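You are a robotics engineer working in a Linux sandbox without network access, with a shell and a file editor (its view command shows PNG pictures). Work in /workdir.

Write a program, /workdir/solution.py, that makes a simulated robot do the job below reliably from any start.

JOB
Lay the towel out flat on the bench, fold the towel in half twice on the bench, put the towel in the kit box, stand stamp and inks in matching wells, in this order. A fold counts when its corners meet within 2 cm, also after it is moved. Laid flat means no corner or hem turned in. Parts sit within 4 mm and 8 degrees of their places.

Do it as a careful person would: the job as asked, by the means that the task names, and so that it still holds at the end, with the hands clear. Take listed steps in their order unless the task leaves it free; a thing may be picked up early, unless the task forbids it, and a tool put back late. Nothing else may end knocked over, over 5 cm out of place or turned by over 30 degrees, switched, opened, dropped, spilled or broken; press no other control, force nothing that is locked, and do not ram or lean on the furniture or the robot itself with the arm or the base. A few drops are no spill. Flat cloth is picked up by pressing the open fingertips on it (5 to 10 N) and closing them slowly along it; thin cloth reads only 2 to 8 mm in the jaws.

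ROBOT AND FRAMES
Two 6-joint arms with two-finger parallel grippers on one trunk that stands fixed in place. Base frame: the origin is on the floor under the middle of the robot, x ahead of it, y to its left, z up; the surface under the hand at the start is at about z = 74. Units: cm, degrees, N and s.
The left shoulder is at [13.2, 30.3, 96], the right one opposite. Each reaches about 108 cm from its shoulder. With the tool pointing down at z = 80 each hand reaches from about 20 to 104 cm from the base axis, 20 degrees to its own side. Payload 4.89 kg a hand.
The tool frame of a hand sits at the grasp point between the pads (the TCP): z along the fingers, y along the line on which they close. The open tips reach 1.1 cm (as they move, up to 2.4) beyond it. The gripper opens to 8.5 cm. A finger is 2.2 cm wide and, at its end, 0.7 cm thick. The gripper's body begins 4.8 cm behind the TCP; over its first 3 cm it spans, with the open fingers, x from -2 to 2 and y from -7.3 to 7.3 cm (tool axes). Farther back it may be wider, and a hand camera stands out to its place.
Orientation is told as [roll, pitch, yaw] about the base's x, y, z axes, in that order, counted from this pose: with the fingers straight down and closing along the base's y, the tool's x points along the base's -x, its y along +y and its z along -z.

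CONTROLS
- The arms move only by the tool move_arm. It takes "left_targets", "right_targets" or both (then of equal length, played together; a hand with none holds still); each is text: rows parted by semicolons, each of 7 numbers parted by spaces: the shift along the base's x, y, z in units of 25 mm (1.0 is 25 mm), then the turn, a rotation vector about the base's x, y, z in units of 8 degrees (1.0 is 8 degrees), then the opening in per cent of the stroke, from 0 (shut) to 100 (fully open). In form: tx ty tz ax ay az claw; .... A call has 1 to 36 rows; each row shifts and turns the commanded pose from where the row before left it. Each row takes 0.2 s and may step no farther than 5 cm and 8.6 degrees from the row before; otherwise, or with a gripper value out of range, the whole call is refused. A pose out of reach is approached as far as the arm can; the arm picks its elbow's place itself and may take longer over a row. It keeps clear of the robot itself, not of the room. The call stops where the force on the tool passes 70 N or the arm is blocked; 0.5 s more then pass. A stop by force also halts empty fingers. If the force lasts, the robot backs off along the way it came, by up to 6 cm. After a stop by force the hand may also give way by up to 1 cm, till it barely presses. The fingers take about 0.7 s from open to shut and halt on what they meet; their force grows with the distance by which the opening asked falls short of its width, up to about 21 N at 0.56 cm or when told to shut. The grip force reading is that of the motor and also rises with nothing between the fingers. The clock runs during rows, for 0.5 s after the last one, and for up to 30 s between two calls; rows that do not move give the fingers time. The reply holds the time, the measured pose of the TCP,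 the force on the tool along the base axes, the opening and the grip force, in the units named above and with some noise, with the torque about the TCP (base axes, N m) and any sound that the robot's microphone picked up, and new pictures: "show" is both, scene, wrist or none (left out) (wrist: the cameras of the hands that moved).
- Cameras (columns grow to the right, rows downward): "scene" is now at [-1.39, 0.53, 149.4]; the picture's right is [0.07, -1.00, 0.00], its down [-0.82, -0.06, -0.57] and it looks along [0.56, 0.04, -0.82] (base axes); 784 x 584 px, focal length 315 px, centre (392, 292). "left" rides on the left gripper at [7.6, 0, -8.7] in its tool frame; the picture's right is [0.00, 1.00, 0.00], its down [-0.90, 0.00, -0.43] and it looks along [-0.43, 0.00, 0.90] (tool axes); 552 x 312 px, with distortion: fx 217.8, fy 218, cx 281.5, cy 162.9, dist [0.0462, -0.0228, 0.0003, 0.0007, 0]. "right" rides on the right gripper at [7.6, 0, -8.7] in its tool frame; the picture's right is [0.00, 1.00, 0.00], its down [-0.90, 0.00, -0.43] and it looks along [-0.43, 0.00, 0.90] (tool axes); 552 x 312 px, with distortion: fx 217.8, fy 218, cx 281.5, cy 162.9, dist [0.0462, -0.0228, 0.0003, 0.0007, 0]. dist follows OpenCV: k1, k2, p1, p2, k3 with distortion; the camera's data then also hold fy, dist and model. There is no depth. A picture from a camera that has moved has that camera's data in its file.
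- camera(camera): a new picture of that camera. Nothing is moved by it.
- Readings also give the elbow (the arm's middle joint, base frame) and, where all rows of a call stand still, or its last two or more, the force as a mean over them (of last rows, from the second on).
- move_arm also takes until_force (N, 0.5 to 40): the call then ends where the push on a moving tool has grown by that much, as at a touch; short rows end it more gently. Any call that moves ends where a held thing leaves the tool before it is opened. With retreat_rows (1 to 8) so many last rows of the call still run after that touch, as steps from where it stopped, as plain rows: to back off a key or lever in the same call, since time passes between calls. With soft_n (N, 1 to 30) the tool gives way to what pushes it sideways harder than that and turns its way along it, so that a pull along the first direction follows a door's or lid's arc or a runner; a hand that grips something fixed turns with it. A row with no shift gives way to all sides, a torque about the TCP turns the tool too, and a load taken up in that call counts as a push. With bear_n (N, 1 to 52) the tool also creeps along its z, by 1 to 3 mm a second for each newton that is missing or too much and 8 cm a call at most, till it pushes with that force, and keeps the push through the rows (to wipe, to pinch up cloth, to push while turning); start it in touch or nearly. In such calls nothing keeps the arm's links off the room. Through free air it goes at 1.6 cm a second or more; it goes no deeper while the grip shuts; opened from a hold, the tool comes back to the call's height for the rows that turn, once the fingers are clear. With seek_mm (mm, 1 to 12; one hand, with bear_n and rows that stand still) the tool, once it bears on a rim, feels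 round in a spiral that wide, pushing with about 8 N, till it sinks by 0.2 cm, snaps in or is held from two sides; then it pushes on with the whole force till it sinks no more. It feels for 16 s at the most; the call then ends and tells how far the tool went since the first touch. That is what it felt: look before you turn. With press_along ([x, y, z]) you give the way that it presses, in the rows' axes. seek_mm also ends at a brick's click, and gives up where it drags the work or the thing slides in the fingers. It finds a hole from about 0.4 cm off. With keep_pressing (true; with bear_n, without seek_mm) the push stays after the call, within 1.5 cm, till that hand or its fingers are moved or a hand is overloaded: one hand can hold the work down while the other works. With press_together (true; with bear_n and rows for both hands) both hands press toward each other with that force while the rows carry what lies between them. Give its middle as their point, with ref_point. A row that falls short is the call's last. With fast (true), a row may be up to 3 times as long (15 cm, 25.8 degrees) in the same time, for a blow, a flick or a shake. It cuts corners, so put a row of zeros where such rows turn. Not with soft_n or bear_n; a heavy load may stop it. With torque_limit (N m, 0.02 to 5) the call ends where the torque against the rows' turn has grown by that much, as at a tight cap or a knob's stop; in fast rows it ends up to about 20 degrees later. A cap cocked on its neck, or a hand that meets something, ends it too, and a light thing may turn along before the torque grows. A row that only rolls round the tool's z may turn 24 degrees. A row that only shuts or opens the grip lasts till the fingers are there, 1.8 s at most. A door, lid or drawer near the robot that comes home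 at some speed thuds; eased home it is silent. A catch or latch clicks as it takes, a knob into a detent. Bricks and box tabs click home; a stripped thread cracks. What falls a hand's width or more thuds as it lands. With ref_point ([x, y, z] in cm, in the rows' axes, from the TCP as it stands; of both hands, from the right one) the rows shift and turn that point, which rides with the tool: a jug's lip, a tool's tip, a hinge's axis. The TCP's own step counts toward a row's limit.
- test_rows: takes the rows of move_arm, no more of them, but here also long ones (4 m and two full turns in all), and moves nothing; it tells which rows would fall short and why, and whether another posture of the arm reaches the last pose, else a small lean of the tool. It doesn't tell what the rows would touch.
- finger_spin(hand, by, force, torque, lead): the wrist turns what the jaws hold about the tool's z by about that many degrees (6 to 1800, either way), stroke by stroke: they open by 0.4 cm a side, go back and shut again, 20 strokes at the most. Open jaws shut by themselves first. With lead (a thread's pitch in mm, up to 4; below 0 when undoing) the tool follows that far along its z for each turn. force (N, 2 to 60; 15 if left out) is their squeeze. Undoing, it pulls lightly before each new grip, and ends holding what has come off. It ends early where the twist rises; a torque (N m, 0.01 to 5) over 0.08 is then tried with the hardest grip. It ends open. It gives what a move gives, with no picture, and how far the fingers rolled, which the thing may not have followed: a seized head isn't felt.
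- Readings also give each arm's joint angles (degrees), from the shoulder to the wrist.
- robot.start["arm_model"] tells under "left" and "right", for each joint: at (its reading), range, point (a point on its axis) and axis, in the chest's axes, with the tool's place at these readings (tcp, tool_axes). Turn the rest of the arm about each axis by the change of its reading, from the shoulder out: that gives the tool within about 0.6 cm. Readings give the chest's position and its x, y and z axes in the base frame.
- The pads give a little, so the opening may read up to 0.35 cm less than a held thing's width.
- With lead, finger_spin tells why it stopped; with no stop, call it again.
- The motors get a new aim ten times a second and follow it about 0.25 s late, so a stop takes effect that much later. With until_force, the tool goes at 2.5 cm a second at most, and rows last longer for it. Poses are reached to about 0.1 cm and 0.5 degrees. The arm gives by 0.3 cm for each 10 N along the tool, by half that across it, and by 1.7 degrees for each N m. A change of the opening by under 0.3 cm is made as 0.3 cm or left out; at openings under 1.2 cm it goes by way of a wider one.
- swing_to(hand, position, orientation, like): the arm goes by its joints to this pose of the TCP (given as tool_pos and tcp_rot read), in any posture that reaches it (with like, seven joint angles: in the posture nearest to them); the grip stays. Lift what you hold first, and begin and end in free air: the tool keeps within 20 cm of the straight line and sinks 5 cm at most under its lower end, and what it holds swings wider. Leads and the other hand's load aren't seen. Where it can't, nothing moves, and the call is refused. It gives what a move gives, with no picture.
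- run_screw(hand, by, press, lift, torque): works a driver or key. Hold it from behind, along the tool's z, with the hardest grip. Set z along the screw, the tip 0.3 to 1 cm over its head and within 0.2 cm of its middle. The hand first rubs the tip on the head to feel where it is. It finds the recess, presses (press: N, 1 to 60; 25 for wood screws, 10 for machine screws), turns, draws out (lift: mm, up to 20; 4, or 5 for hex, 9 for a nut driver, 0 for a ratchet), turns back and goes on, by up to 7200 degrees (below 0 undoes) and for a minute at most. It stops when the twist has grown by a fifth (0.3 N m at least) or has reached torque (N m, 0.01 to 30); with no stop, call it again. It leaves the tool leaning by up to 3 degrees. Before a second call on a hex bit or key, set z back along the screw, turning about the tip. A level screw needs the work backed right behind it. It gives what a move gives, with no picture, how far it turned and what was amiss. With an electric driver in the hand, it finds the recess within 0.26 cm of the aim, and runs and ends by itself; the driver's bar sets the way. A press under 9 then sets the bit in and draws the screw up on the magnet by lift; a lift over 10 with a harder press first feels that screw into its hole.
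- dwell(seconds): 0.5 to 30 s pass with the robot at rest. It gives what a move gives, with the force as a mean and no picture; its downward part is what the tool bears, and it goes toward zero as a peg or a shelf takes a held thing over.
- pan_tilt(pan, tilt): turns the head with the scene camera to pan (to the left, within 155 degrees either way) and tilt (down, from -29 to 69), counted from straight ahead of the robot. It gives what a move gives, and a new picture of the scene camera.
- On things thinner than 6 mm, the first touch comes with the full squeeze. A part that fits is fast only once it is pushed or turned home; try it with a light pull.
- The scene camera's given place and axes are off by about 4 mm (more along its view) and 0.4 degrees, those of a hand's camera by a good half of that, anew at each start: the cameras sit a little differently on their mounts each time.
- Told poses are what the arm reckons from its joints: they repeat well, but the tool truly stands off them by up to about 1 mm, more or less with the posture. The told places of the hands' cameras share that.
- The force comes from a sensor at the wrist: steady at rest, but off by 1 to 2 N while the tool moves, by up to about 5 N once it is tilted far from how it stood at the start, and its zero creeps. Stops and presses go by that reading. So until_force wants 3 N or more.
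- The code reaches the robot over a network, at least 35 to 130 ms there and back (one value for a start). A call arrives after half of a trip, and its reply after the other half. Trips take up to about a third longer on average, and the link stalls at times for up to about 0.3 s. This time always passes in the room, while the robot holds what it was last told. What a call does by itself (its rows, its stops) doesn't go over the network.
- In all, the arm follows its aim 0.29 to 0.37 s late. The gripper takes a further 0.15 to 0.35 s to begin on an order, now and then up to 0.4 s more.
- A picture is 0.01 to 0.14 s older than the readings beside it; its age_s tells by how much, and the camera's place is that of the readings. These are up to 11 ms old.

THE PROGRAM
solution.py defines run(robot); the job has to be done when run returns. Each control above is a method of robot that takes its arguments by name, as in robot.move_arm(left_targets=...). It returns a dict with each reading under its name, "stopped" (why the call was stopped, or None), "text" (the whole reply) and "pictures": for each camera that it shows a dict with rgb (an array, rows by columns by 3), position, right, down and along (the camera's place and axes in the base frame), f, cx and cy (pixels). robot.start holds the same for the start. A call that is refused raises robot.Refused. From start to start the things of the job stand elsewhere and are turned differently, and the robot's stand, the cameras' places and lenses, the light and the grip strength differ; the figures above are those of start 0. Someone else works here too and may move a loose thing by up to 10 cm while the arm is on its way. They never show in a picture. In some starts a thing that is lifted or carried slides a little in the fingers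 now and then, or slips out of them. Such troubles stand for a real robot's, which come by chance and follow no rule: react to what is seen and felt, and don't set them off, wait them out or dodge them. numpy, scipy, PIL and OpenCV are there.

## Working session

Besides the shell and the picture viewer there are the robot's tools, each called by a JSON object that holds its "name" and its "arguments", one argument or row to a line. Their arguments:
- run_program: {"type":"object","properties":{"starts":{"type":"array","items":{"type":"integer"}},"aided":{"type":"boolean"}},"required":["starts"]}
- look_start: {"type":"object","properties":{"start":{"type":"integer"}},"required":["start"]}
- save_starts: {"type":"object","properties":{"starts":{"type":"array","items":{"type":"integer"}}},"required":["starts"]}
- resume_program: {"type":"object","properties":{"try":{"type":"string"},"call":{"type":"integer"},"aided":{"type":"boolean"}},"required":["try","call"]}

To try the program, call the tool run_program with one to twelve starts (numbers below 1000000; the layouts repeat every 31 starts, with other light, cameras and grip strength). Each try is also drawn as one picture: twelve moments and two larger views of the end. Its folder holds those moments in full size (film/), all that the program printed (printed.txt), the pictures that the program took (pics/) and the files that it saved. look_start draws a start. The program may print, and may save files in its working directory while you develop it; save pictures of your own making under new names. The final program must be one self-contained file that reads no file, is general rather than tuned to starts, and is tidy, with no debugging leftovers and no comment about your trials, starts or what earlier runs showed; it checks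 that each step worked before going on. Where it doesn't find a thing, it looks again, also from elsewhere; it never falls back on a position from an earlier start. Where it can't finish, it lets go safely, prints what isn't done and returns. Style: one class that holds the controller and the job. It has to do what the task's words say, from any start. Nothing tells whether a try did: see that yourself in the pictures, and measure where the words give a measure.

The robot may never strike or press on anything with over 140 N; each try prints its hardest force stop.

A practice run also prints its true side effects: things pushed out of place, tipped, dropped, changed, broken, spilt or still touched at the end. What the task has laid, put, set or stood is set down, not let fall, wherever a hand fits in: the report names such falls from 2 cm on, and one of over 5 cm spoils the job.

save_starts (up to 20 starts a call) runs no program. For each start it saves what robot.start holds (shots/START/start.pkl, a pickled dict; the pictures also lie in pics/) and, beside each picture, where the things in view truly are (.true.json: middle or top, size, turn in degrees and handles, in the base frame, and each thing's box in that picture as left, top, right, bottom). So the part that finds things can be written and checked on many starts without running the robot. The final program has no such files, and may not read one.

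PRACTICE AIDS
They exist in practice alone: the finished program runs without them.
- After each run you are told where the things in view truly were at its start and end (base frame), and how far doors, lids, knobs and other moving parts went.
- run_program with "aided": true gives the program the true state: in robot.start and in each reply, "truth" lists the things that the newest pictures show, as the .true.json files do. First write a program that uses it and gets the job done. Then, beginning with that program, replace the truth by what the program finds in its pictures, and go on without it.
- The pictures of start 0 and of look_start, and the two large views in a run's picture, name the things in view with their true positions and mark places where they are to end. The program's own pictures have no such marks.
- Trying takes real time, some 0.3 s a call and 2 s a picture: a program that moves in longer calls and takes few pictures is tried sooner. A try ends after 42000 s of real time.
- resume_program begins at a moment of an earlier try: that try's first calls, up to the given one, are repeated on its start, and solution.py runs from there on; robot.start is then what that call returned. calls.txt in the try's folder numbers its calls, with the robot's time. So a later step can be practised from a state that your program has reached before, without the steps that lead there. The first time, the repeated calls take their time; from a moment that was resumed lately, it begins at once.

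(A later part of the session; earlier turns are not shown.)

```bash
cd /workdir && ls runs/058_start1/pics | grep png; cat dev/sc.py; cat dev/cr.py | head -30; sed -n 8,26p runs/058_start1/log.txt | cut -c1-200
```

```text
126_scene.png
128_left.png
138_scene.png
141_right.png
143_scene.png
146_left.png
148_scene.png
150_scene.png
152_scene.png
156_left.png
158_left.png
159_scene.png
# crops of all scene pictures of runs round the towel + top views
import sys; sys.path.insert(0,'dev'); sys.path.insert(0,'tmp')
from off import *
from gl import states
T=[]
for run in sys.argv[2:]:
    d='runs/'+run; S=states(d); fs=sorted(glob.glob(d+'/pics/*scene.png')); ns=[int(l.split()[0]) for l in open(d+'/log.txt') if l[0].isdigit() and l.split()[-1]=='scene']; I={}
    for n,f in list(zip(ns[::-1],fs[::-1])):
        if n<12 and 'resumed' not in open(d+'/log.txt').read(99): continue
        c=json.load(open(f[:-3]+'json')); t=S[n][3]['towel']; v=np.array(t['centre'])+[0,0,2]-c['position']; l=np.array([c['right'],c['down'],c['along']])@v
        u=np.array([c['cx'],c['cy']])+c['f']*l[:2]/l[2]; z=200/(40*c['f']/l[2]); I[n]=cv2.warpAffine(cv2.imread(f),np.array([[z,0,100-z*u[0]],[0,z,100-z*u[1]]]),(200,200),flags=cv2.INTER_CUBIC)
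    for f in glob.glob(d+'/v*.png'):
        if I and int(f[-7:-4])>min(I): I[int(f[-7:-4])]=cv2.resize(cv2.imread(f)[95:265,95:265],(200,200),interpolation=cv2.INTER_CUBIC)
    for n in sorted(I): T.append(cv2.putText(I[n],f'{run[:3]}/{run[9:]}/{n}',(3,12),0,.45,(0,0,255)))
sheet(T,int(sys.argv[1]))
# crops of raw pictures round the corner stack: cr.py COLS run:call:call ...
import os,sys,re; sys.path.insert(0,'dev')
from off import *
T=[]
for spec in sys.argv[2:]:
    run,*ns=spec.split(':')
    for n in map(int,ns):
        j,p=replay(run,n); im=np.clip((p.rgb-150)*1.5+140,0,255).astype(np.uint8)[...,::-1].copy()
        K=np.array(j.truth['towel']['own_corners']); k=K[np.argsort(np.linalg.norm(K[:,None]-K,axis=2).sum(1)+np.linalg.norm(K-p.position,axis=1))[0]]
        c=j.project(p,k); f=220/(float(os.environ.get("F",12))*218/np.linalg.norm(k-p.position)); M=np.array([[f,0,110-f*c[0]],[0,f,90-f*c[1]]])
        im=cv2.warpAffine(im,M,(220,180),flags=cv2.INTER_CUBIC)
        for i,k in enumerate(K):
            u=j.project(p,k)
            if np.isfinite(u).all(): cv2.circle(im,tuple(int(x) for x in M@[*u,1]),2,[(0,0,255),(0,200,0),(255,0,255),(0,140,255)][i],-1)
        cv2.putText(im,f'{run[9:]}/{n}',(3,14),0,.5,(0,0,255)); T.append(im)
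sheet(T,int(sys.argv[1]))
5 t233 r15 halve/lift_and_lay  l[48.6,19.2,77.5,-1.5,7.0,-0.2] F[-0.2,-0.2,0.3] w4.6 r[61.3,18.9,77.5,178.6,-7.0,0.3] F[-0.3,0.8,0.1] w4.64 
6 t236 r21 halve/lift_and_lay/settle  l[48.7,19.3,74.0,-1.5,7.0,-0.2] F[0.2,-0.7,1.6] w4.6 stopped in row 11 (left hand): the force on the tool changed by as much as was asked; the 
7 t239 r37 halve/lift_and_lay/settle  r[61.5,18.9,74.2,178.6,-6.9,0.3] F[-0.8,0.2,2.1] w4.64 stopped in row 11 (right hand): the force on the tool changed by as much as was asked; the
8 t248 r106 halve/lift_and_lay/stroke  l[48.7,19.3,74.3,-1.5,7.1,-0.1] F[-4.3,0.5,22.0] w0.34 r[61.5,19.0,74.4,178.5,-6.8,0.4] F[-0.9,1.6,8.7] w0.68 
9 t251 r121 halve/lift_and_lay/lift  l[48.6,19.3,76.5,-1.6,6.9,-0.2] F[0.0,-0.3,-0.6] w0.34 r[61.4,18.9,76.4,178.5,-7.0,0.2] F[-0.5,0.9,0.2] w0.23 
10 t251 r123 halve/lift_and_lay scene 
>> K f2.one 10 [[-22.4,7.2,0.0],[21.3,8.1,0.0],[21.3,8.1,0.4],[-21.7,7.3,0.2]] | 0.7 0.4 | top 4.2 w 0.34 0.23
11 t253 r130 halve/lift_and_lay/set_jaws  r[61.4,18.9,76.4,178.5,-7.0,0.2] F[-0.4,0.7,0.1] w6.95 
12 t254 r135 halve/lift_and_lay  r[61.4,18.9,74.7,178.5,-7.0,0.2] F[-0.6,0.5,0.1] w6.95 
13 t254 r136 halve/lift_and_lay right 
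14 t256 r146 halve/lift_and_lay/set_jaws  r[61.4,19.0,74.8,178.5,-6.8,0.2] F[-0.7,0.0,2.7] w0.46 
15 t256 r148 halve/lift_and_lay scene 
>> K f2.rer 15 [[-21.9,7.5,0.0],[20.3,9.0,0.0],[20.0,9.2,0.4],[-20.4,8.0,0.1]] | 1.6 0.5 | top 4.0 w 0.34 0.46
16 t258 r159 halve/lift_and_lay/set_jaws  l[48.6,19.3,76.5,-1.6,6.9,-0.1] F[0.0,-0.2,-0.6] w7.07 
17 t260 r168 halve/lift_and_lay  l[48.7,19.3,74.6,-1.6,6.9,-0.1] F[-0.1,-0.2,0.5] w7.07 
18 t260 r169 halve/lift_and_lay left 
19 t262 r181 halve/lift_and_lay/set_jaws  l[48.8,19.2,74.6,-1.6,7.2,-0.2] F[-0.1,-0.4,0.3] w0.34 
20 t262 r182 halve/lift_and_lay scene 
>> K f2.rel 20 [[-21.7,6.8,0.0],[20.3,8.9,0.0],[20.0,9.1,0.4],[-20.3,7.3,0.1]] | 1.5 0.5 | top 3.7 w 0.34 0.46
```

```bash
cd /workdir && rm -f tmp/a.png && python3 - <<'E'
import cv2,numpy as np
d='runs/058_start1/pics/'
a=[cv2.resize(cv2.imread(d+f)[60:312,130:430],None,fx=1.6,fy=1.6,interpolation=cv2.INTER_CUBIC) for f in('141_right.png','146_left.png')]
cv2.imwrite('tmp/a.png',np.hstack(a))
E
```

```text
(no output)
```

View /workdir/tmp/a.png

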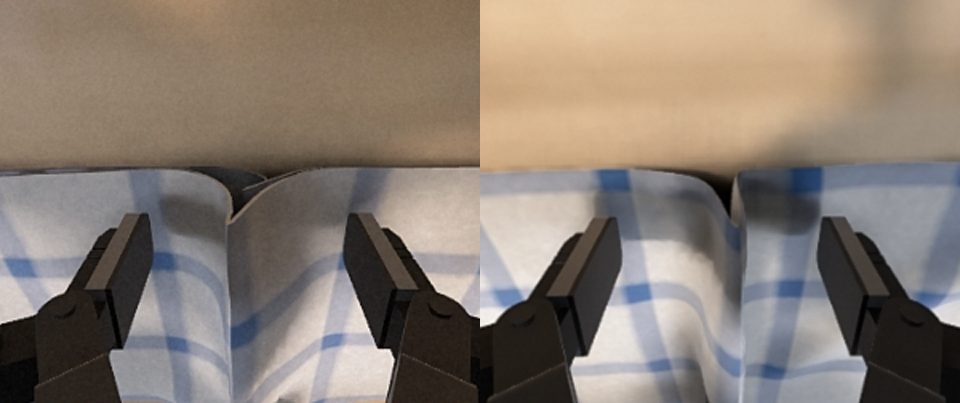

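```bash
cd /workdir && python3 - <<'E'
s=open('dev/r.py').read()
i=s.index('OPEN2='); k=s.index('_pr0=Dev')
s=s[:i]+'''OPEN2=5.0; UP2=0.25; SHARES=(0,.35,.7,1); LIFT=1.6; DEEPER=1.0
def _pr(self,poses,layers):
    if self.phase!='f2': return _pr0(self,poses,layers)
    a,b='left','right'
    st=[self.shifted(poses[b],(1-s)*(poses[a]-poses[b])[:2]) for s in SHARES]
    self.touch_down({b:st[0]},{b:RIDGE_OPENING})
    self.stroke({b:np.zeros(2)}, 0.0, RIDGE_FORCE, (4, 9, 3)); z=self.pose(b)[2]+UP2
    for p in st[1:]:
        self.lift([b],LIFT,step=1.0); self.picture(b); K_(self,'up')
        self.set_jaws([b],OPEN2); self.go({b:[self.shifted(p,z=self.pose(b)[2]),self.shifted(p,z=z)]},step=2.0); self.picture(b); self.set_jaws([b],0.0)
    self.picture(b)
    self.travel({a: self.aside(a, poses[a])}, opening=OPEN2)
    self.go({a: [self.shifted(poses[a], z=h) for h in (83,77,z)]}); self.set_jaws([a],0.0)
    self.lift(HANDS,3,step=1.0); self.picture(b); K_(self,'pin')
_co=Dev.crease_of
def _co2(self,*a):
    c=_co(self,*a)
    if self.phase=='f2': c.drop-=DEEPER
    return c
Dev.crease_of=_co2
'''+s[k:]
open('dev/r.py','w').write(s)
E
cat > dev/hc.py <<'E'
# crops of hand-camera pictures taken near the bench: hc.py COLS RUN...
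import sys,glob,json,cv2,numpy as np
sys.path.insert(0,'dev')
from off import sheet
T=[]
for run in sys.argv[2:]:
    for f in sorted(glob.glob(f'runs/{run}/pics/*.png')):
        if 'scene' in f: continue
        c=json.load(open(f[:-3]+'json'))
        if c['position'][2]<91.5:
            im=cv2.imread(f)[80:312,140:420]; T.append(cv2.putText(im.copy(),run[:3]+'/'+run[9:]+'/'+f.split('/')[-1][:5],(3,12),0,.45,(0,0,255)))
sheet(T,int(sys.argv[1]))
E
dev/v.sh ""
```

```text
07:39:13
```

{"name": "resume_program", "arguments": {
  "try": "054_start1",
  "call": 96,
  "aided": true
}}

```text
start 1: the program ran to its end; ended at 299 s after 46 calls; force stops 0; side effects: none; picture: runs/059_start1/film.png
truly, at the start (base frame, cm): towel middle [75.6, 25.4, 76.8], its own corners [[71.7, 38.5, 74.1], [82.8, 27.7, 74.1], [62.9, 14.8, 74.1], [74.1, 34.4, 78.4]], 15% lying open; bench top [82.3, -29.5, 74.0], turned -90.0 degrees; kit box top [58.8, -21.2, 74.5], turned -90.0 degrees; dot stamp middle [59.9, -47.3, 77.6], turned -177.0 degrees; red ink pot middle [66.5, -47.0, 76.9], turned -87.0 degrees; yellow ink pot middle [53.4, -47.7, 76.9], turned -87.0 degrees; green ink pot middle [46.8, -48.0, 76.9], turned -87.0 degrees; blue ink pot middle [73.1, -46.6, 76.9], turned -87.0 degrees; ink tray middle [59.9, -47.3, 74.5], turned -87.0 degrees; kit box middle [58.8, -24.5, 75.8], turned -90.0 degrees
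truly, at the end (base frame, cm): towel middle [57.2, 9.1, 74.4], its own corners [[67.3, 19.2, 74.2], [66.7, 19.4, 74.1], [67.7, 16.3, 74.1], [67.7, 17.8, 74.6]], 27% lying open; bench top [82.3, -29.5, 74.0], turned -90.0 degrees; kit box top [58.8, -21.2, 74.5], turned -90.0 degrees; dot stamp middle [59.9, -47.3, 77.6], turned -177.0 degrees; red ink pot middle [66.5, -47.0, 76.9], turned -87.0 degrees; yellow ink pot middle [53.4, -47.7, 76.9], turned -87.0 degrees; green ink pot middle [46.8, -48.0, 76.9], turned -87.0 degrees; blue ink pot middle [73.1, -46.6, 76.9], turned -87.0 degrees; kit box middle [58.8, -24.5, 75.8], turned -90.0 degrees; ink tray middle [59.9, -47.3, 74.5], turned -87.0 degrees
K f2.up 10 [[-13.7,-4.5,0.0],[-11.8,41.1,0.0],[-11.7,41.0,0.5],[-13.8,-3.8,0.2]] | 0.7 0.5 | top 3.0 w 8.51 0.42
K f2.up 17 [[-10.9,-1.9,0.0],[-4.7,41.4,0.0],[-4.9,40.7,0.5],[-10.8,-1.2,0.2]] | 0.7 0.9 | top 5.1 w 8.51 0.3
K f2.up 24 [[-9.5,0.3,0.0],[1.2,40.3,0.0],[-0.2,38.6,0.3],[-9.3,1.0,0.2]] | 0.7 2.3 | top 5.3 w 8.51 0.3
K f2.pin 35 [[-19.5,6.2,0.0],[19.9,6.1,0.0],[18.1,7.2,0.3],[-18.2,6.8,0.1]] | 1.4 2.1 | top 7.5 w 0.42 0.46
K f2.hang 37 [[-0.9,6.6,2.0],[0.0,6.1,1.6],[0.8,7.2,3.4],[-1.0,7.7,4.0]] | 2.3 2.2 1.1 1.9 2.3 3.0 | top 26.8 w 0.42 0.46
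K f2.laid 39 [[-20.4,6.0,0.1],[-20.4,5.4,0.0],[-17.7,7.3,0.0],[-19.1,6.8,0.5]] | 1.5 3.3 0.6 1.6 2.9 2.0 | top 5.4 w 0.42 0.46
K f2.see 46 [[-20.3,6.3,0.1],[-20.3,5.7,0.0],[-17.7,7.5,0.0],[-19.1,7.1,0.5]] | 1.5 3.3 0.6 1.6 2.9 2.0 | top 2.8 w 8.51 1.82
```

```bash
cd /workdir && rm -f tmp/a.png; python3 dev/hc.py 4 059_start1
```

```text
(no output)
```

View /workdir/tmp/a.png

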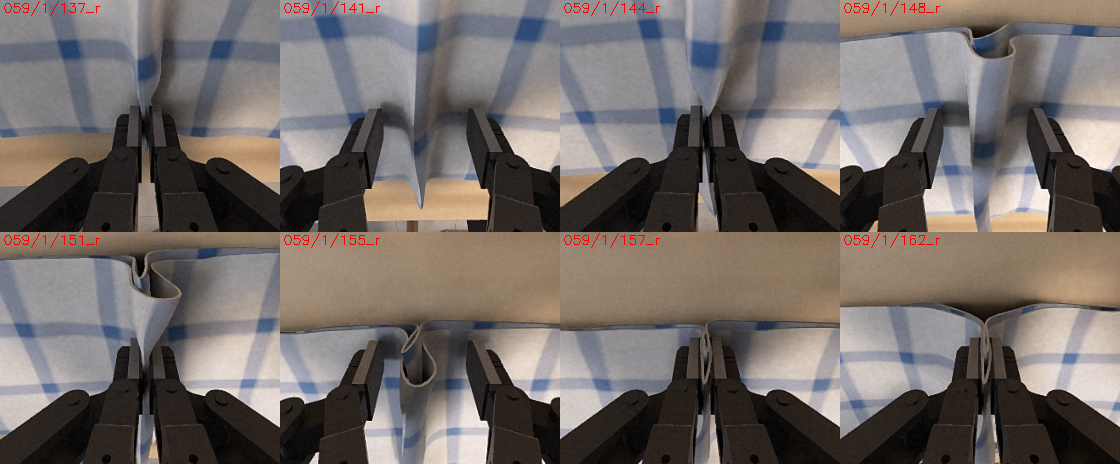

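```bash
cd /workdir && python3 - <<'E'
s=open('dev/r.py').read()
i=s.index('OPEN2='); k=s.index('_co=Dev')
s=s[:i]+'''MODE='press'; DEEPER=0.0; FB=10; STOP=False
def _pr(self,poses,layers):
    if self.phase!='f2': return _pr0(self,poses,layers)
    a,b='left','right'
    self.travel({hand: self.aside(hand, pose) for hand, pose in poses.items()}, opening=RIDGE_OPENING)
    self.go({hand: [self.shifted(pose, z=BENCH_Z + z) for z in (9, 3.5 if hand==a or MODE=='press' else 7)] for hand, pose in poses.items()})
    if MODE=='press':
        self.settle(poses); self.picture(b); K_(self,'set')
        self.stroke(dict.fromkeys(HANDS, np.zeros(2)), 0.0, FB, (4, 9, 3)); self.picture(b); K_(self,'shut')
    if MODE=='ruck':
        self.set_jaws([b],8.0); self.settle({a:poses[a]}); self.stroke({a:np.zeros(2)}, 0.0, RIDGE_FORCE, (4, 9, 3)); self.picture(b); K_(self,'shut')
        for k in range(3): self.lift([a],1.3,step=1.0); self.picture(b); K_(self,'up')
        self.go({b:[self.shifted(poses[b],z=75.8)]},step=2.0); self.picture(b); self.set_jaws([b],0.0); self.picture(b); K_(self,'b')
    if STOP: raise RuntimeError('stop')
    self.move({h:[self.shifted(self.pose(h),z=80)] for h in HANDS},step=1.0); self.picture(b); K_(self,'pin')
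'''+s[k:]
open('dev/r.py','w').write(s)
E
sed -i 's/<91.5/<94/' dev/hc.py; dev/v.sh "FB=3; STOP=True"
```

```text
07:44:39
```

{"name": "resume_program", "arguments": {
  "try": "054_start1",
  "call": 96,
  "aided": true
}}

```text
start 1: the program ran to its end; ended at 249 s after 12 calls; force stops 0; side effects: towel is still touched; picture: runs/060_start1/film.png
truly, at the start (base frame, cm): towel middle [75.6, 25.4, 76.8], its own corners [[71.7, 38.5, 74.1], [82.8, 27.7, 74.1], [62.9, 14.8, 74.1], [74.1, 34.4, 78.4]], 15% lying open; bench top [82.3, -29.5, 74.0], turned -90.0 degrees; kit box top [58.8, -21.2, 74.5], turned -90.0 degrees; dot stamp middle [59.9, -47.3, 77.6], turned -177.0 degrees; red ink pot middle [66.5, -47.0, 76.9], turned -87.0 degrees; yellow ink pot middle [53.4, -47.7, 76.9], turned -87.0 degrees; green ink pot middle [46.8, -48.0, 76.9], turned -87.0 degrees; blue ink pot middle [73.1, -46.6, 76.9], turned -87.0 degrees; ink tray middle [59.9, -47.3, 74.5], turned -87.0 degrees; kit box middle [58.8, -24.5, 75.8], turned -90.0 degrees
truly, at the end (base frame, cm): towel middle [55.3, 19.4, 74.2], its own corners [[63.0, 41.5, 74.1], [62.9, -2.7, 74.1], [62.9, -2.7, 74.6], [63.1, 40.9, 74.3]], 48% lying open; bench top [82.3, -29.5, 74.0], turned -90.0 degrees; kit box top [58.8, -21.2, 74.5], turned -90.0 degrees; dot stamp middle [59.9, -47.3, 77.6], turned -177.0 degrees; red ink pot middle [66.5, -47.0, 76.9], turned -87.0 degrees; yellow ink pot middle [53.4, -47.7, 76.9], turned -87.0 degrees; green ink pot middle [46.8, -48.0, 76.9], turned -87.0 degrees; blue ink pot middle [73.1, -46.6, 76.9], turned -87.0 degrees
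K f2.set 9 [[-42.2,-3.9,0.0],[3.6,8.5,0.0],[3.6,8.6,0.4],[-41.5,-3.7,0.2]] | 0.7 0.4 | top 1.2 w 4.6 4.67
K f2.shut 12 [[-22.6,7.4,0.0],[21.5,8.5,0.0],[21.5,8.5,0.5],[-22.0,7.5,0.2]] | 0.6 0.5 | top 2.2 w 0.49 0.65
ERR 12 stop
```

```bash
cd /workdir && dev/v.sh "FB=25; STOP=True"
```

```text
07:46:44
```

{"name": "resume_program", "arguments": {
  "try": "054_start1",
  "call": 96,
  "aided": true
}}

```text
start 1: the program ran to its end; ended at 250 s after 12 calls; force stops 0; side effects: towel is still touched; picture: runs/061_start1/film.png
truly, at the start (base frame, cm): towel middle [75.6, 25.4, 76.8], its own corners [[71.7, 38.5, 74.1], [82.8, 27.7, 74.1], [62.9, 14.8, 74.1], [74.1, 34.4, 78.4]], 15% lying open; bench top [82.3, -29.5, 74.0], turned -90.0 degrees; kit box top [58.8, -21.2, 74.5], turned -90.0 degrees; dot stamp middle [59.9, -47.3, 77.6], turned -177.0 degrees; red ink pot middle [66.5, -47.0, 76.9], turned -87.0 degrees; yellow ink pot middle [53.4, -47.7, 76.9], turned -87.0 degrees; green ink pot middle [46.8, -48.0, 76.9], turned -87.0 degrees; blue ink pot middle [73.1, -46.6, 76.9], turned -87.0 degrees; ink tray middle [59.9, -47.3, 74.5], turned -87.0 degrees; kit box middle [58.8, -24.5, 75.8], turned -90.0 degrees
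truly, at the end (base frame, cm): towel middle [55.6, 19.3, 74.2], its own corners [[63.3, 41.3, 74.1], [63.5, -2.3, 74.1], [63.5, -2.4, 74.6], [63.4, 40.7, 74.3]], 47% lying open; bench top [82.3, -29.5, 74.0], turned -90.0 degrees; kit box top [58.8, -21.2, 74.5], turned -90.0 degrees; dot stamp middle [59.9, -47.3, 77.6], turned -177.0 degrees; red ink pot middle [66.5, -47.0, 76.9], turned -87.0 degrees; yellow ink pot middle [53.4, -47.7, 76.9], turned -87.0 degrees; green ink pot middle [46.8, -48.0, 76.9], turned -87.0 degrees; blue ink pot middle [73.1, -46.6, 76.9], turned -87.0 degrees
K f2.set 9 [[-42.2,-3.9,0.0],[3.6,8.5,0.0],[3.6,8.6,0.4],[-41.5,-3.7,0.2]] | 0.7 0.4 | top 1.2 w 4.6 4.64
K f2.shut 12 [[-22.4,7.8,0.0],[21.2,8.8,0.0],[21.3,8.8,0.5],[-21.8,8.0,0.2]] | 0.6 0.5 | top 2.1 w 0.34 0.87
ERR 12 stop
```

```bash
cd /workdir && dev/v.sh "MODE='ruck'; STOP=True"
```

```text
07:48:52
```

{"name": "resume_program", "arguments": {
  "try": "054_start1",
  "call": 96,
  "aided": true
}}

```text
start 1: the program ran to its end; ended at 255 s after 24 calls; force stops 0; side effects: towel is still touched; picture: runs/062_start1/film.png
truly, at the start (base frame, cm): towel middle [75.6, 25.4, 76.8], its own corners [[71.7, 38.5, 74.1], [82.8, 27.7, 74.1], [62.9, 14.8, 74.1], [74.1, 34.4, 78.4]], 15% lying open; bench top [82.3, -29.5, 74.0], turned -90.0 degrees; kit box top [58.8, -21.2, 74.5], turned -90.0 degrees; dot stamp middle [59.9, -47.3, 77.6], turned -177.0 degrees; red ink pot middle [66.5, -47.0, 76.9], turned -87.0 degrees; yellow ink pot middle [53.4, -47.7, 76.9], turned -87.0 degrees; green ink pot middle [46.8, -48.0, 76.9], turned -87.0 degrees; blue ink pot middle [73.1, -46.6, 76.9], turned -87.0 degrees; ink tray middle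 [59.9, -47.3, 74.5], turned -87.0 degrees; kit box middle [58.8, -24.5, 75.8], turned -90.0 degrees
truly, at the end (base frame, cm): towel middle [54.3, 18.9, 74.6], its own corners [[61.6, 40.7, 74.1], [61.2, -3.1, 74.1], [61.2, -3.0, 74.6], [61.6, 40.1, 74.3]], 46% lying open; bench top [82.3, -29.5, 74.0], turned -90.0 degrees; kit box top [58.8, -21.2, 74.5], turned -90.0 degrees; dot stamp middle [59.9, -47.3, 77.6], turned -177.0 degrees; red ink pot middle [66.5, -47.0, 76.9], turned -87.0 degrees; yellow ink pot middle [53.4, -47.7, 76.9], turned -87.0 degrees; green ink pot middle [46.8, -48.0, 76.9], turned -87.0 degrees; blue ink pot middle [73.1, -46.6, 76.9], turned -87.0 degrees
K f2.shut 10 [[-23.5,5.6,0.0],[22.8,6.7,0.0],[22.8,6.7,0.5],[-22.9,5.7,0.2]] | 0.6 0.5 | top 2.0 w 0.42 8.06
K f2.up 13 [[-23.5,5.6,0.0],[22.8,6.7,0.0],[22.8,6.7,0.5],[-22.9,5.7,0.2]] | 0.6 0.5 | top 2.6 w 0.42 8.06
K f2.up 16 [[-23.4,5.6,0.0],[22.8,6.7,0.0],[22.8,6.7,0.5],[-22.8,5.8,0.2]] | 0.6 0.5 | top 4.0 w 0.42 8.06
K f2.up 19 [[-23.1,5.4,0.0],[22.5,6.6,0.0],[22.4,6.7,0.5],[-22.5,5.6,0.2]] | 0.6 0.5 | top 5.2 w 0.42 8.06
K f2.b 24 [[-21.8,6.1,0.0],[22.0,6.8,0.0],[21.9,6.8,0.5],[-21.2,6.1,0.2]] | 0.6 0.5 | top 5.2 w 0.42 0.34
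ERR 24 stop
```

```bash
cd /workdir && rm -f tmp/a.png; python3 dev/hc.py 5 060_start1 061_start1 062_start1
```

```text
(no output)
```

View /workdir/tmp/a.png

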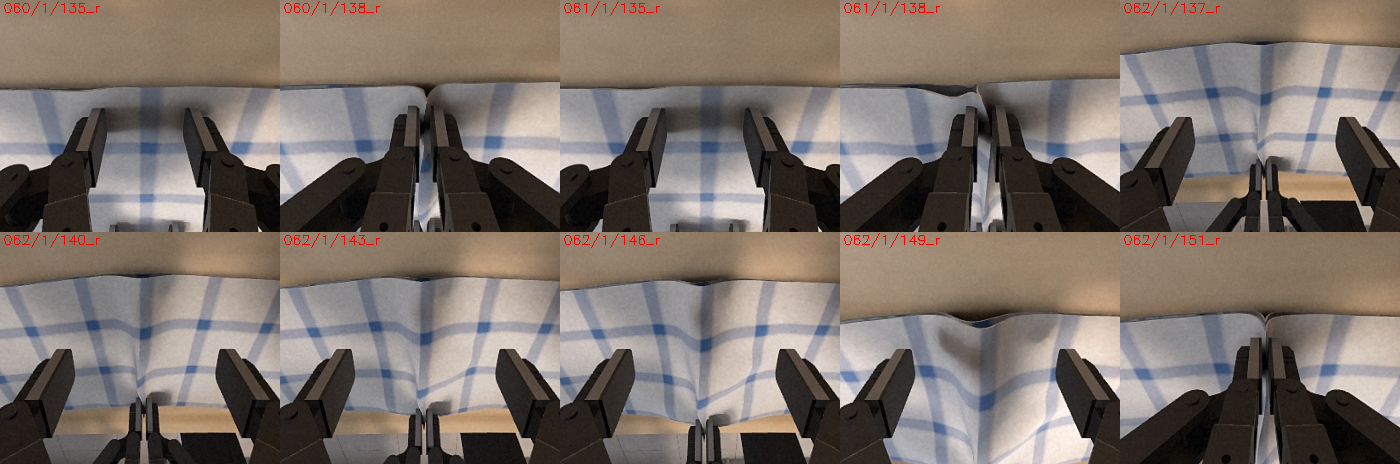

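```bash
cd /workdir && sed -i "s/z=75.8)\]},step=2.0)/z=ZB)]},step=2.0)/; s/for k in range(3): self.lift(\[a\],1.3,step=1.0); self.picture(b); K_(self,'up')/self.lift([a],3.9,step=1.0)/; s/(4, 9, 3)); self.picture(b); K_(self,'shut')/(4, 9, 3))/; s/self.settle(poses); self.picture(b); K_(self,'set')/self.settle(poses)/" dev/r.py && dev/v.sh "MODE='ruck'; ZB=74.9; BOX=True"
```

```text
07:51:56
```

{"name": "resume_program", "arguments": {
  "try": "054_start1",
  "call": 96,
  "aided": true
}}

```text
start 1: the program ran to its end; ended at 332 s after 52 calls; force stops 0; side effects: none; picture: runs/063_start1/film.png
truly, at the start (base frame, cm): towel middle [75.6, 25.4, 76.8], its own corners [[71.7, 38.5, 74.1], [82.8, 27.7, 74.1], [62.9, 14.8, 74.1], [74.1, 34.4, 78.4]], 15% lying open; bench top [82.3, -29.5, 74.0], turned -90.0 degrees; kit box top [58.8, -21.2, 74.5], turned -90.0 degrees; dot stamp middle [59.9, -47.3, 77.6], turned -177.0 degrees; red ink pot middle [66.5, -47.0, 76.9], turned -87.0 degrees; yellow ink pot middle [53.4, -47.7, 76.9], turned -87.0 degrees; green ink pot middle [46.8, -48.0, 76.9], turned -87.0 degrees; blue ink pot middle [73.1, -46.6, 76.9], turned -87.0 degrees; ink tray middle [59.9, -47.3, 74.5], turned -87.0 degrees; kit box middle [58.8, -24.5, 75.8], turned -90.0 degrees
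truly, at the end (base frame, cm): towel middle [59.0, -18.3, 75.5], its own corners [[72.7, -12.6, 75.9], [72.7, -11.1, 75.2], [69.3, -29.0, 74.8], [68.9, -29.4, 74.8]], 30% lying open; bench top [82.3, -29.5, 74.0], turned -90.0 degrees; kit box top [58.8, -21.2, 74.5], turned -90.0 degrees; dot stamp middle [59.9, -47.3, 77.6], turned -177.0 degrees; red ink pot middle [66.5, -47.0, 76.9], turned -87.0 degrees; yellow ink pot middle [53.4, -47.7, 76.9], turned -87.0 degrees; green ink pot middle [46.8, -48.0, 76.9], turned -87.0 degrees; blue ink pot middle [73.1, -46.6, 76.9], turned -87.0 degrees; kit box middle [58.8, -24.5, 75.8], turned -90.0 degrees; ink tray middle [59.9, -47.3, 74.5], turned -87.0 degrees
K f2.b 14 [[-20.6,6.8,0.0],[20.8,6.9,0.0],[20.5,7.0,0.4],[-20.0,6.9,0.2]] | 0.6 0.5 | top 5.3 w 0.34 0.46
K f2.pin 17 [[-19.3,7.5,0.0],[19.2,7.7,0.0],[19.0,7.7,0.4],[-18.7,7.5,0.2]] | 0.6 0.5 | top 9.0 w 0.34 0.46
K f2.hang 19 [[-0.5,10.4,3.1],[0.5,9.4,2.8],[1.6,9.5,3.8],[-0.9,10.5,4.5]] | 1.4 1.5 1.4 2.7 2.4 2.4 | top 26.3 w 0.34 0.46
K f2.laid 21 [[-20.5,10.5,0.1],[-20.3,9.6,0.0],[-18.6,10.2,0.0],[-19.7,10.3,0.5]] | 0.9 1.8 0.9 1.2 1.9 1.1 | top 4.2 w 0.34 0.46
K bx.see 30 [[-20.5,10.5,0.1],[-20.5,9.6,0.0],[-18.8,10.2,0.0],[-19.8,10.3,0.4]] | 0.8 1.8 0.9 1.1 1.8 1.0 | top 1.6 w 8.51 1.82
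K bx.pin 37 [[-22.5,8.0,0.2],[-22.5,7.1,0.0],[-20.9,8.0,0.0],[-21.7,7.9,0.5]] | 0.9 1.8 0.9 1.0 1.6 1.2 | top 4.2 w 0.61 0.23
K bx.hang 40 [[2.8,-9.7,0.0],[5.4,-11.1,0.0],[1.0,7.5,1.8],[-0.4,7.2,2.3]] | 17.4 19.2 3.0 1.5 17.4 19.3 | top 25.7 w 0.57 0.23
K bx.laid 42 [[-24.9,-8.7,1.8],[-24.9,-10.2,1.1],[-21.5,7.7,0.7],[-21.1,8.1,0.7]] | 17.3 18.2 1.7 0.6 16.8 18.7 | top 6.8 w 0.34 0.23
K bx.see 52 [[-24.9,-8.6,1.8],[-24.9,-10.1,1.1],[-21.5,7.8,0.7],[-21.1,8.2,0.7]] | 17.3 18.2 1.7 0.6 16.8 18.7 | top 6.7 w 8.47 1.82
ERR 52 the towel's corners don't meet
```

```bash
cd /workdir && dev/v.sh "FB=2.5"
```

```text
07:58:52
```

{"name": "resume_program", "arguments": {
  "try": "054_start1",
  "call": 96,
  "aided": true
}}

```text
start 1: the program ran to its end; ended at 274 s after 22 calls; force stops 0; side effects: none; picture: runs/064_start1/film.png
truly, at the start (base frame, cm): towel middle [75.6, 25.4, 76.8], its own corners [[71.7, 38.5, 74.1], [82.8, 27.7, 74.1], [62.9, 14.8, 74.1], [74.1, 34.4, 78.4]], 15% lying open; bench top [82.3, -29.5, 74.0], turned -90.0 degrees; kit box top [58.8, -21.2, 74.5], turned -90.0 degrees; dot stamp middle [59.9, -47.3, 77.6], turned -177.0 degrees; red ink pot middle [66.5, -47.0, 76.9], turned -87.0 degrees; yellow ink pot middle [53.4, -47.7, 76.9], turned -87.0 degrees; green ink pot middle [46.8, -48.0, 76.9], turned -87.0 degrees; blue ink pot middle [73.1, -46.6, 76.9], turned -87.0 degrees; ink tray middle [59.9, -47.3, 74.5], turned -87.0 degrees; kit box middle [58.8, -24.5, 75.8], turned -90.0 degrees
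truly, at the end (base frame, cm): towel middle [57.4, 12.6, 74.8], its own corners [[63.5, 23.4, 74.1], [59.2, 20.6, 74.1], [69.5, 19.1, 74.1], [69.6, 19.9, 74.4]], 29% lying open; bench top [82.3, -29.5, 74.0], turned -90.0 degrees; kit box top [58.8, -21.2, 74.5], turned -90.0 degrees; dot stamp middle [59.9, -47.3, 77.6], turned -177.0 degrees; red ink pot middle [66.5, -47.0, 76.9], turned -87.0 degrees; yellow ink pot middle [53.4, -47.7, 76.9], turned -87.0 degrees; green ink pot middle [46.8, -48.0, 76.9], turned -87.0 degrees; blue ink pot middle [73.1, -46.6, 76.9], turned -87.0 degrees; kit box middle [58.8, -24.5, 75.8], turned -90.0 degrees; ink tray middle [59.9, -47.3, 74.5], turned -87.0 degrees
K f2.pin 11 [[-20.9,7.5,0.0],[19.9,9.0,0.0],[19.3,9.3,0.3],[-20.2,7.6,0.2]] | 0.7 0.8 | top 7.4 w 0.34 0.23
K f2.hang 13 [[2.8,2.0,0.0],[6.7,-1.1,0.0],[2.1,8.4,2.1],[-0.7,8.3,2.4]] | 7.6 10.8 5.0 2.8 6.7 12.2 | top 25.3 w 0.34 0.23
K f2.laid 15 [[-23.2,1.4,0.0],[-19.3,-1.8,0.0],[-20.8,8.4,0.0],[-21.6,8.2,0.4]] | 7.0 10.3 5.0 0.9 7.4 10.3 | top 3.2 w 0.34 0.23
K f2.see 22 [[-23.3,1.5,0.0],[-19.4,-1.9,0.0],[-20.8,8.4,0.0],[-21.6,8.3,0.3]] | 7.0 10.4 5.1 0.9 7.4 10.4 | top 3.1 w 8.51 1.75
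```

```bash
cd /workdir && rm -f tmp/a.png; python3 dev/sc.py 7 063_start1 064_start1
```

```text
(no output)
```

View /workdir/tmp/a.png

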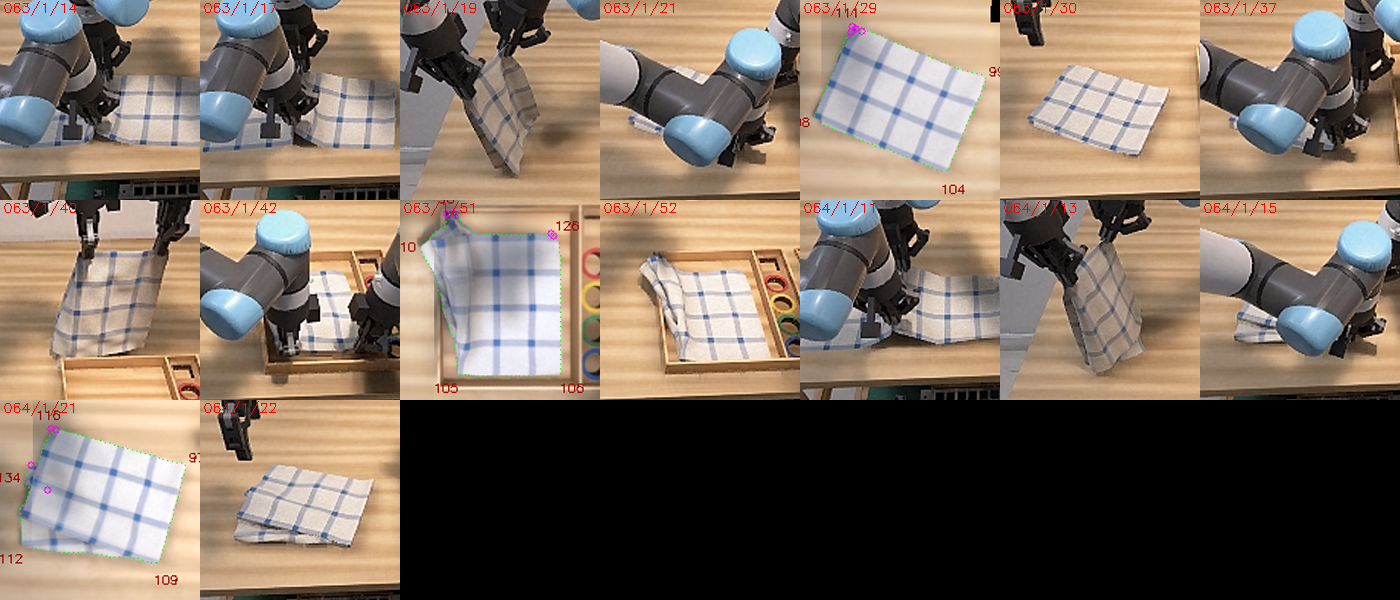

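```bash
cd /workdir && rm -f tmp/a.png; python3 dev/hc.py 5 063_start1; python3 - <<'E'
import sys; sys.path[:0]=['tmp','dev']
import pickle,numpy as np
S={}
f=open('runs/063_start1/states.pkl','rb')
while 1:
    try: s=pickle.load(f); S[s[0]]=s
    except EOFError: break
for n in (21,30,37): print(n,S[n][3]['towel']['own_corners'])
E
grep -v '^>> K' runs/063_start1/log.txt | sed -n '22,48p' | cut -c1-230
```

```text
21 [[71.4, 18.2, 74.2], [70.5, 18.3, 74.1], [70.6, 16.5, 74.1], [71.0, 17.5, 74.6]]
30 [[71.4, 18.2, 74.2], [70.5, 18.4, 74.1], [70.6, 16.6, 74.1], [71.0, 17.6, 74.5]]
37 [[70.3, 16.8, 74.3], [69.5, 17.1, 74.1], [69.7, 15.3, 74.1], [69.9, 16.1, 74.6]]
19 t257 r128 halve/lift_and_lay scene 
20 t264 r167 halve/lift_and_lay/carry  l[49.2,3.4,75.3,-17.1,9.9,7.6] F[0.2,-0.5,0.2] w0.34 r[61.8,-0.3,75.4,165.0,-1.0,21.0] F[0.8,1.2,4.0] w0.46 
21 t264 r169 halve/lift_and_lay scene 
22 t265 r175 lift_and_lay/release_ridge/set_jaws  l[49.2,3.4,75.3,-17.1,9.4,7.6] F[-0.2,-0.3,-0.3] w1.75 r[61.8,-0.4,75.3,165.0,-1.1,21.0] F[0.3,0.2,0.0] w1.82 
23 t268 r180 halve/lift_and_lay/release_ridge  l[49.3,15.4,87.0,-17.3,5.1,3.8] F[0.0,-0.6,-0.5] w1.75 r[61.7,-12.3,87.0,165.1,-0.7,10.5] F[-0.2,0.7,-0.1] w1.82 
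24 t271 r182 find_box/views_over/travel  r[58.6,-33.9,102.5,89.7,0.2,-0.0] F[-0.2,0.4,-0.2] w1.82 
25 t271 r183 box_towel/find_box/views_over right 
26 t275 r185 find_towel/look_at/travel  l[58.3,8.9,98.6,-89.7,-0.3,0.4] F[-0.4,-0.2,-0.2] w8.51 
27 t275 r186 inspect/find_towel/look_at left 
28 t277 r187 find_towel/look_at/travel  l[56.1,17.1,98.7,-90.1,0.2,-0.2] F[0.2,-0.5,0.2] w8.51 
29 t277 r188 inspect/find_towel/look_at left 
>> SEEN 29 area 27 true 0.26 [17.8 24.4 17.1 24.8] [0.7 0.7 0.2 0.2] 0.6 Z [0.1 0.  0.  0.4] [0.9 1.8 1.1 0.7]
30 t277 r189 box_towel/inspect scene 
>> PLAN [54.5, -1.1, -112.0]>[48,-21,-180] c0.7 span 13.0 drop 22.1 [90][7,7,7,7,7,7,7,7,7,7][0,0,0,0,0,2,1,0,0,0] [-90][-7,-7,-7,-7,-7,-7,-7,-7,-7,-7][0,0,0,0,0,0,0,0,0,0]
31 t281 r192 lift_and_lay/pinch_ridge/travel  l[48.5,13.4,86.9,-22.3,3.3,-1.6] F[-0.2,-0.2,0.5] w4.64 r[60.6,-15.6,87.0,157.8,-3.3,0.9] F[-0.5,0.2,0.1] w4.64 
32 t283 r193 box_towel/lift_and_lay/pinch_ridge  l[48.5,1.4,77.5,-21.9,6.5,-2.4] F[-0.2,-0.4,0.5] w4.64 r[60.6,-3.4,77.5,158.2,-6.4,2.8] F[-0.7,0.2,0.2] w4.64 
33 t286 r198 lift_and_lay/pinch_ridge/settle  l[48.5,1.3,74.2,-21.9,6.5,-2.5] F[-0.3,-0.4,2.3] w4.64 stopped in row 11 (left hand): the force on the tool changed by as much as was asked; the 
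34 t288 r211 lift_and_lay/pinch_ridge/settle  r[60.6,-3.6,74.4,158.3,-6.4,2.9] F[-0.6,0.5,2.5] w4.64 stopped in row 10 (right hand): the force on the tool changed by as much as was asked; the
35 t299 r276 lift_and_lay/pinch_ridge/stroke  l[48.6,1.3,74.4,-21.7,6.7,-2.3] F[1.0,1.8,10.9] w0.72 r[60.6,-3.5,74.5,157.9,-6.2,2.4] F[-0.3,-1.3,10.8] w0.61 
36 t301 r288 lift_and_lay/pinch_ridge/lift  l[48.4,1.3,76.9,-21.7,6.4,-2.5] F[-0.1,0.0,-0.9] w0.61 r[60.5,-3.5,77.0,157.9,-6.3,2.5] F[-0.1,0.6,-0.3] w0.23 
37 t301 r290 box_towel/lift_and_lay scene 
38 t309 r331 box_towel/lift_and_lay/carry  l[78.7,-14.5,99.4,-90.5,12.4,-7.3] F[-0.9,-0.1,0.2] w0.57 r[78.9,-27.7,99.3,90.7,-0.1,7.4] F[-0.2,1.2,0.0] w0.23 
39 t310 r336 box_towel/lift_and_lay/carry  l[78.8,-14.6,98.6,-90.4,9.9,-6.6] F[-0.4,-0.5,0.4] w0.57 r[78.8,-27.7,98.6,89.9,0.0,7.0] F[-0.1,1.1,0.2] w0.23 
40 t310 r338 box_towel/lift_and_lay scene 
41 t316 r368 box_towel/lift_and_lay/carry  l[47.8,-14.7,76.1,-90.0,0.1,-7.3] F[0.8,-0.7,1.9] w0.34 r[47.8,-27.9,76.0,89.9,0.1,7.0] F[0.3,0.8,0.1] w0.23 
42 t316 r369 box_towel/lift_and_lay scene 
43 t318 r376 lift_and_lay/release_ridge/set_jaws  l[47.8,-14.7,76.0,-90.0,0.0,-7.3] F[-0.2,-0.4,0.7] w1.75 r[47.8,-27.9,76.0,89.9,0.1,7.0] F[0.5,0.6,0.2] w1.82 
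```

View /workdir/tmp/a.png

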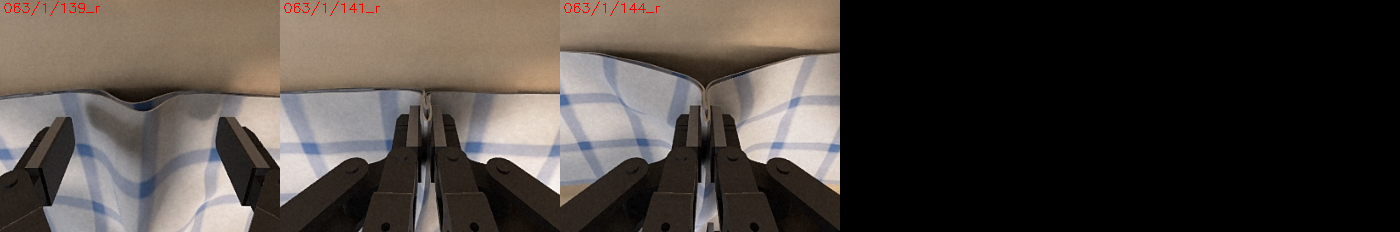

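```bash
cd /workdir && python3 - <<'E'
import sys; sys.path.insert(0,'dev')
from ed import *
F='src/60_fold.py'
method(F,'crease_of','''    def crease_of(self, shape, heading, share):
        """The line to lift the towel by, at its middle (share 0) or at its leading edge (share 0.5)."""
        corners = self.box_round(shape).corners
        sides = np.roll(corners, -1, axis=0) - corners
        sides = (sides - np.roll(sides, 2, axis=0)) / 2
        heading += self.wrap(self.heading(max(sides, key=np.linalg.norm)) - heading, 90)
        length, width = ((sides @ self.toward(heading + turn)).max() for turn in (0, 90))
        ahead = share * (length - 2 * EDGE_BITE)
        return SimpleNamespace(middle=corners.mean(axis=0) + ahead * self.toward(heading),
                               heading=heading, span=width - 2 * GRIP_INSET,
                               drop=length / 2 + (ahead or -RIDGE_OPENING / 2))
''')
method(F,'halve','''    def halve(self, shape, heading, layers):
        """Fold the towel in half across a heading.  Gives the heading of the crease from the hems.

        For the second fold, the first crease has to be on the right of that heading.
        """
        crease = self.crease_of(shape, heading, 0.0)
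        grasp = self.pinch_ridge if layers == 2 else self.pinch_ruck
        return self.lift_and_lay(crease, self.berths_for(crease, layers), grasp)
''')
sub(F,"heading, CREASE_SHARE)","heading, 0.5)")
sub(F,"self.lift_and_lay(crease, berths, 4)","self.lift_and_lay(crease, berths, self.pinch_edge)")
sub(F,"def lift_and_lay(self, crease, berths, layers):","def lift_and_lay(self, crease, berths, grasp):")
sub(F,"""        self.pinch_ridge({hand: path[0] for hand, path in paths.items()}, layers)
""","""        self.travel({hand: self.aside(hand, path[0]) for hand, path in paths.items()}, opening=RIDGE_OPENING)
        self.go({hand: [self.shifted(path[0], z=BENCH_Z + 7)] for hand, path in paths.items()})
        grasp({hand: path[0] for hand, path in paths.items()}, self.toward(crease.heading))
        self.go({hand: [self.shifted(self.pose(hand), z=BENCH_Z + 6)] for hand in HANDS}, step=1.0)
        if min(map(self.width, HANDS)) < FIRM:
            raise RuntimeError("a hand has not got hold of the towel")
""")
sub(F,"span=PAD_SHORT - 2 * GRIP_INSET,","span=crease.span if layers == 4 else crease.drop - 2,")
method(F,'pinch_ridge','''    def pinch_ridge(self, poses, way, opening=RIDGE_OPENING, sweep=0.0):
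        """Press the open fingertips on the cloth and gather it up between them."""
        poses = {hand: self.shifted(pose, sweep * opening / 2 * way, BENCH_Z + 2.5) for hand, pose in poses.items()}
        self.go({hand: [self.raised(pose, 3), pose] for hand, pose in poses.items()}, opening=opening)
        self.settle(poses)
        self.stroke(dict.fromkeys(poses, sweep * way), 0.0, RIDGE_FORCE, (4, 9, 3))

    def pinch_edge(self, poses, way):
        """Pin the folded towel with one finger, and sweep its crease up against it with the other."""
        self.pinch_ridge(poses, way, EDGE_BITE + 1.5, 1.0)

    def pinch_ruck(self, poses, way):
        """Pinch up both layers of a halved towel.

        At the hems a pinch would take the upper layer only.  So the folded side is lifted first,
        which raises a ruck in both, and the other hand shuts on that.
        """
        first, second = sorted(HANDS, key=lambda hand: poses[hand][:2] @ self.leftward(way))
        self.pinch_ridge({first: poses[first]}, way)
        self.opening[second] = 8.0
        self.go({first: [self.raised(self.pose(first), RUCK_LIFT)], second: [self.pose(second)]}, step=1.0)
        self.go({second: [self.shifted(poses[second], z=BENCH_Z + RUCK_GRIP)]}, step=2.0)
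        if RUCK_PRESS:
            self.set_jaws([second], 1.5)
            self.settle({second: poses[second]})
            self.stroke({second: 0 * way}, 0.0, RUCK_PRESS, (4, 2, 3))
        self.set_jaws([second], 0.0)
''')
sub('src/00_head.py',"CREASE_SHARE = 0.49\n","EDGE_BITE = 4.2\nRUCK_LIFT, RUCK_GRIP, RUCK_PRESS = 3.9, 1.0, 0\n")
sub('dev/gaps.py',"after('plan_lift',_plan); after('pinch_ridge',lambda j,*a:K_(j,'pin')); after('settle',lambda j,*a:hasattr(j,'plan') and 0)","""after('plan_lift',_plan)
_carry=Dev.carry
def _c2(j,*a,**k):
    if j.phase and j.leg==0: j.leg=1; K_(j,'pin'); j.phase!='f1' and PICS and [j.picture(h) for h in HANDS]
    return _carry(j,*a,**k)
Dev.carry=_c2""")
sub('dev/gaps.py',"('carry','pinch_ridge')","('carry',)")
s=open('dev/r.py').read(); open('dev/r.py','w').write("\nBOX=False\n"+s[s.index('@resumed'):])
E
dev/v.sh "RUCK_PRESS=8; BOX=True"
```

```text
08:04:08Traceback (most recent call last):
  File "<stdin>", line 4, in <module>
  File "/workdir/dev/ed.py", line 6, in method
    f='/workdir/src/'+f; s=open(f).read()
                           ~~~~^^^
FileNotFoundError: [Errno 2] No such file or directory: '/workdir/src/src/60_fold.py'
```

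{"name": "resume_program", "arguments": {
  "try": "054_start1",
  "call": 96,
  "aided": true
}}

```text
start 1: the program ran to its end; ended at 329 s after 46 calls; force stops 0; side effects: none; picture: runs/065_start1/film.png
truly, at the start (base frame, cm): towel middle [75.6, 25.4, 76.8], its own corners [[71.7, 38.5, 74.1], [82.8, 27.7, 74.1], [62.9, 14.8, 74.1], [74.1, 34.4, 78.4]], 15% lying open; bench top [82.3, -29.5, 74.0], turned -90.0 degrees; kit box top [58.8, -21.2, 74.5], turned -90.0 degrees; dot stamp middle [59.9, -47.3, 77.6], turned -177.0 degrees; red ink pot middle [66.5, -47.0, 76.9], turned -87.0 degrees; yellow ink pot middle [53.4, -47.7, 76.9], turned -87.0 degrees; green ink pot middle [46.8, -48.0, 76.9], turned -87.0 degrees; blue ink pot middle [73.1, -46.6, 76.9], turned -87.0 degrees; ink tray middle [59.9, -47.3, 74.5], turned -87.0 degrees; kit box middle [58.8, -24.5, 75.8], turned -90.0 degrees
truly, at the end (base frame, cm): towel middle [59.2, -18.0, 75.6], its own corners [[72.7, -13.4, 76.4], [72.7, -12.5, 76.0], [68.4, -29.6, 74.6], [68.6, -29.8, 74.8]], 29% lying open; bench top [82.3, -29.5, 74.0], turned -90.0 degrees; kit box top [58.8, -21.2, 74.5], turned -90.0 degrees; dot stamp middle [59.9, -47.3, 77.6], turned -177.0 degrees; red ink pot middle [66.5, -47.0, 76.9], turned -87.0 degrees; yellow ink pot middle [53.4, -47.7, 76.9], turned -87.0 degrees; green ink pot middle [46.8, -48.0, 76.9], turned -87.0 degrees; blue ink pot middle [73.1, -46.6, 76.9], turned -87.0 degrees; kit box middle [58.8, -24.5, 75.8], turned -90.0 degrees; ink tray middle [59.9, -47.3, 74.5], turned -87.0 degrees
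K f2.pin 11 [[-21.1,7.4,0.0],[20.5,8.5,0.0],[20.5,8.5,0.4],[-20.5,7.6,0.2]] | 0.6 0.4 | top 7.2 w 0.34 0.23
K f2.hang 13 [[-0.8,-3.0,0.0],[6.7,0.5,0.0],[2.9,8.3,1.9],[-0.4,8.1,2.3]] | 11.3 8.9 8.3 3.3 12.0 10.7 | top 25.1 w 0.34 0.23
K f2.laid 15 [[-24.6,1.5,1.0],[-19.5,-0.3,0.0],[-20.4,9.1,0.0],[-22.0,7.2,0.5]] | 6.3 9.5 5.5 2.6 8.8 7.9 | top 3.0 w 0.34 0.23
K bx.see 24 [[-24.8,1.6,0.8],[-19.5,-0.3,0.0],[-20.4,9.1,0.0],[-22.0,7.2,0.5]] | 6.2 9.5 5.6 2.6 8.7 7.9 | top 3.1 w 8.51 1.82
K bx.pin 31 [[-24.8,2.5,0.7],[-20.8,0.1,0.0],[-20.0,10.1,0.0],[-21.5,7.9,0.5]] | 6.3 10.0 4.7 2.7 8.9 7.9 | top 4.0 w 0.53 0.23
K bx.hang 34 [[5.1,-13.3,0.0],[7.3,-11.4,2.8],[4.7,7.2,2.8],[-0.3,7.4,2.3]] | 21.5 18.8 4.0 5.0 20.7 20.3 | top 25.7 w 0.3 0.23
K bx.laid 36 [[-24.8,-7.9,2.3],[-24.8,-8.8,1.9],[-20.6,8.3,0.5],[-20.8,8.5,0.7]] | 17.0 17.7 1.0 0.3 16.9 17.8 | top 6.4 w 0.34 0.23
K bx.see 46 [[-24.9,-7.8,2.3],[-24.9,-8.7,1.9],[-20.5,8.4,0.5],[-20.7,8.6,0.7]] | 17.0 17.7 1.0 0.3 16.9 17.8 | top 6.4 w 8.51 1.82
ERR 46 the towel's corners don't meet
```

```bash
cd /workdir && rm -f tmp/a.png; python3 dev/hc.py 4 065_start1
```

```text
(no output)
```

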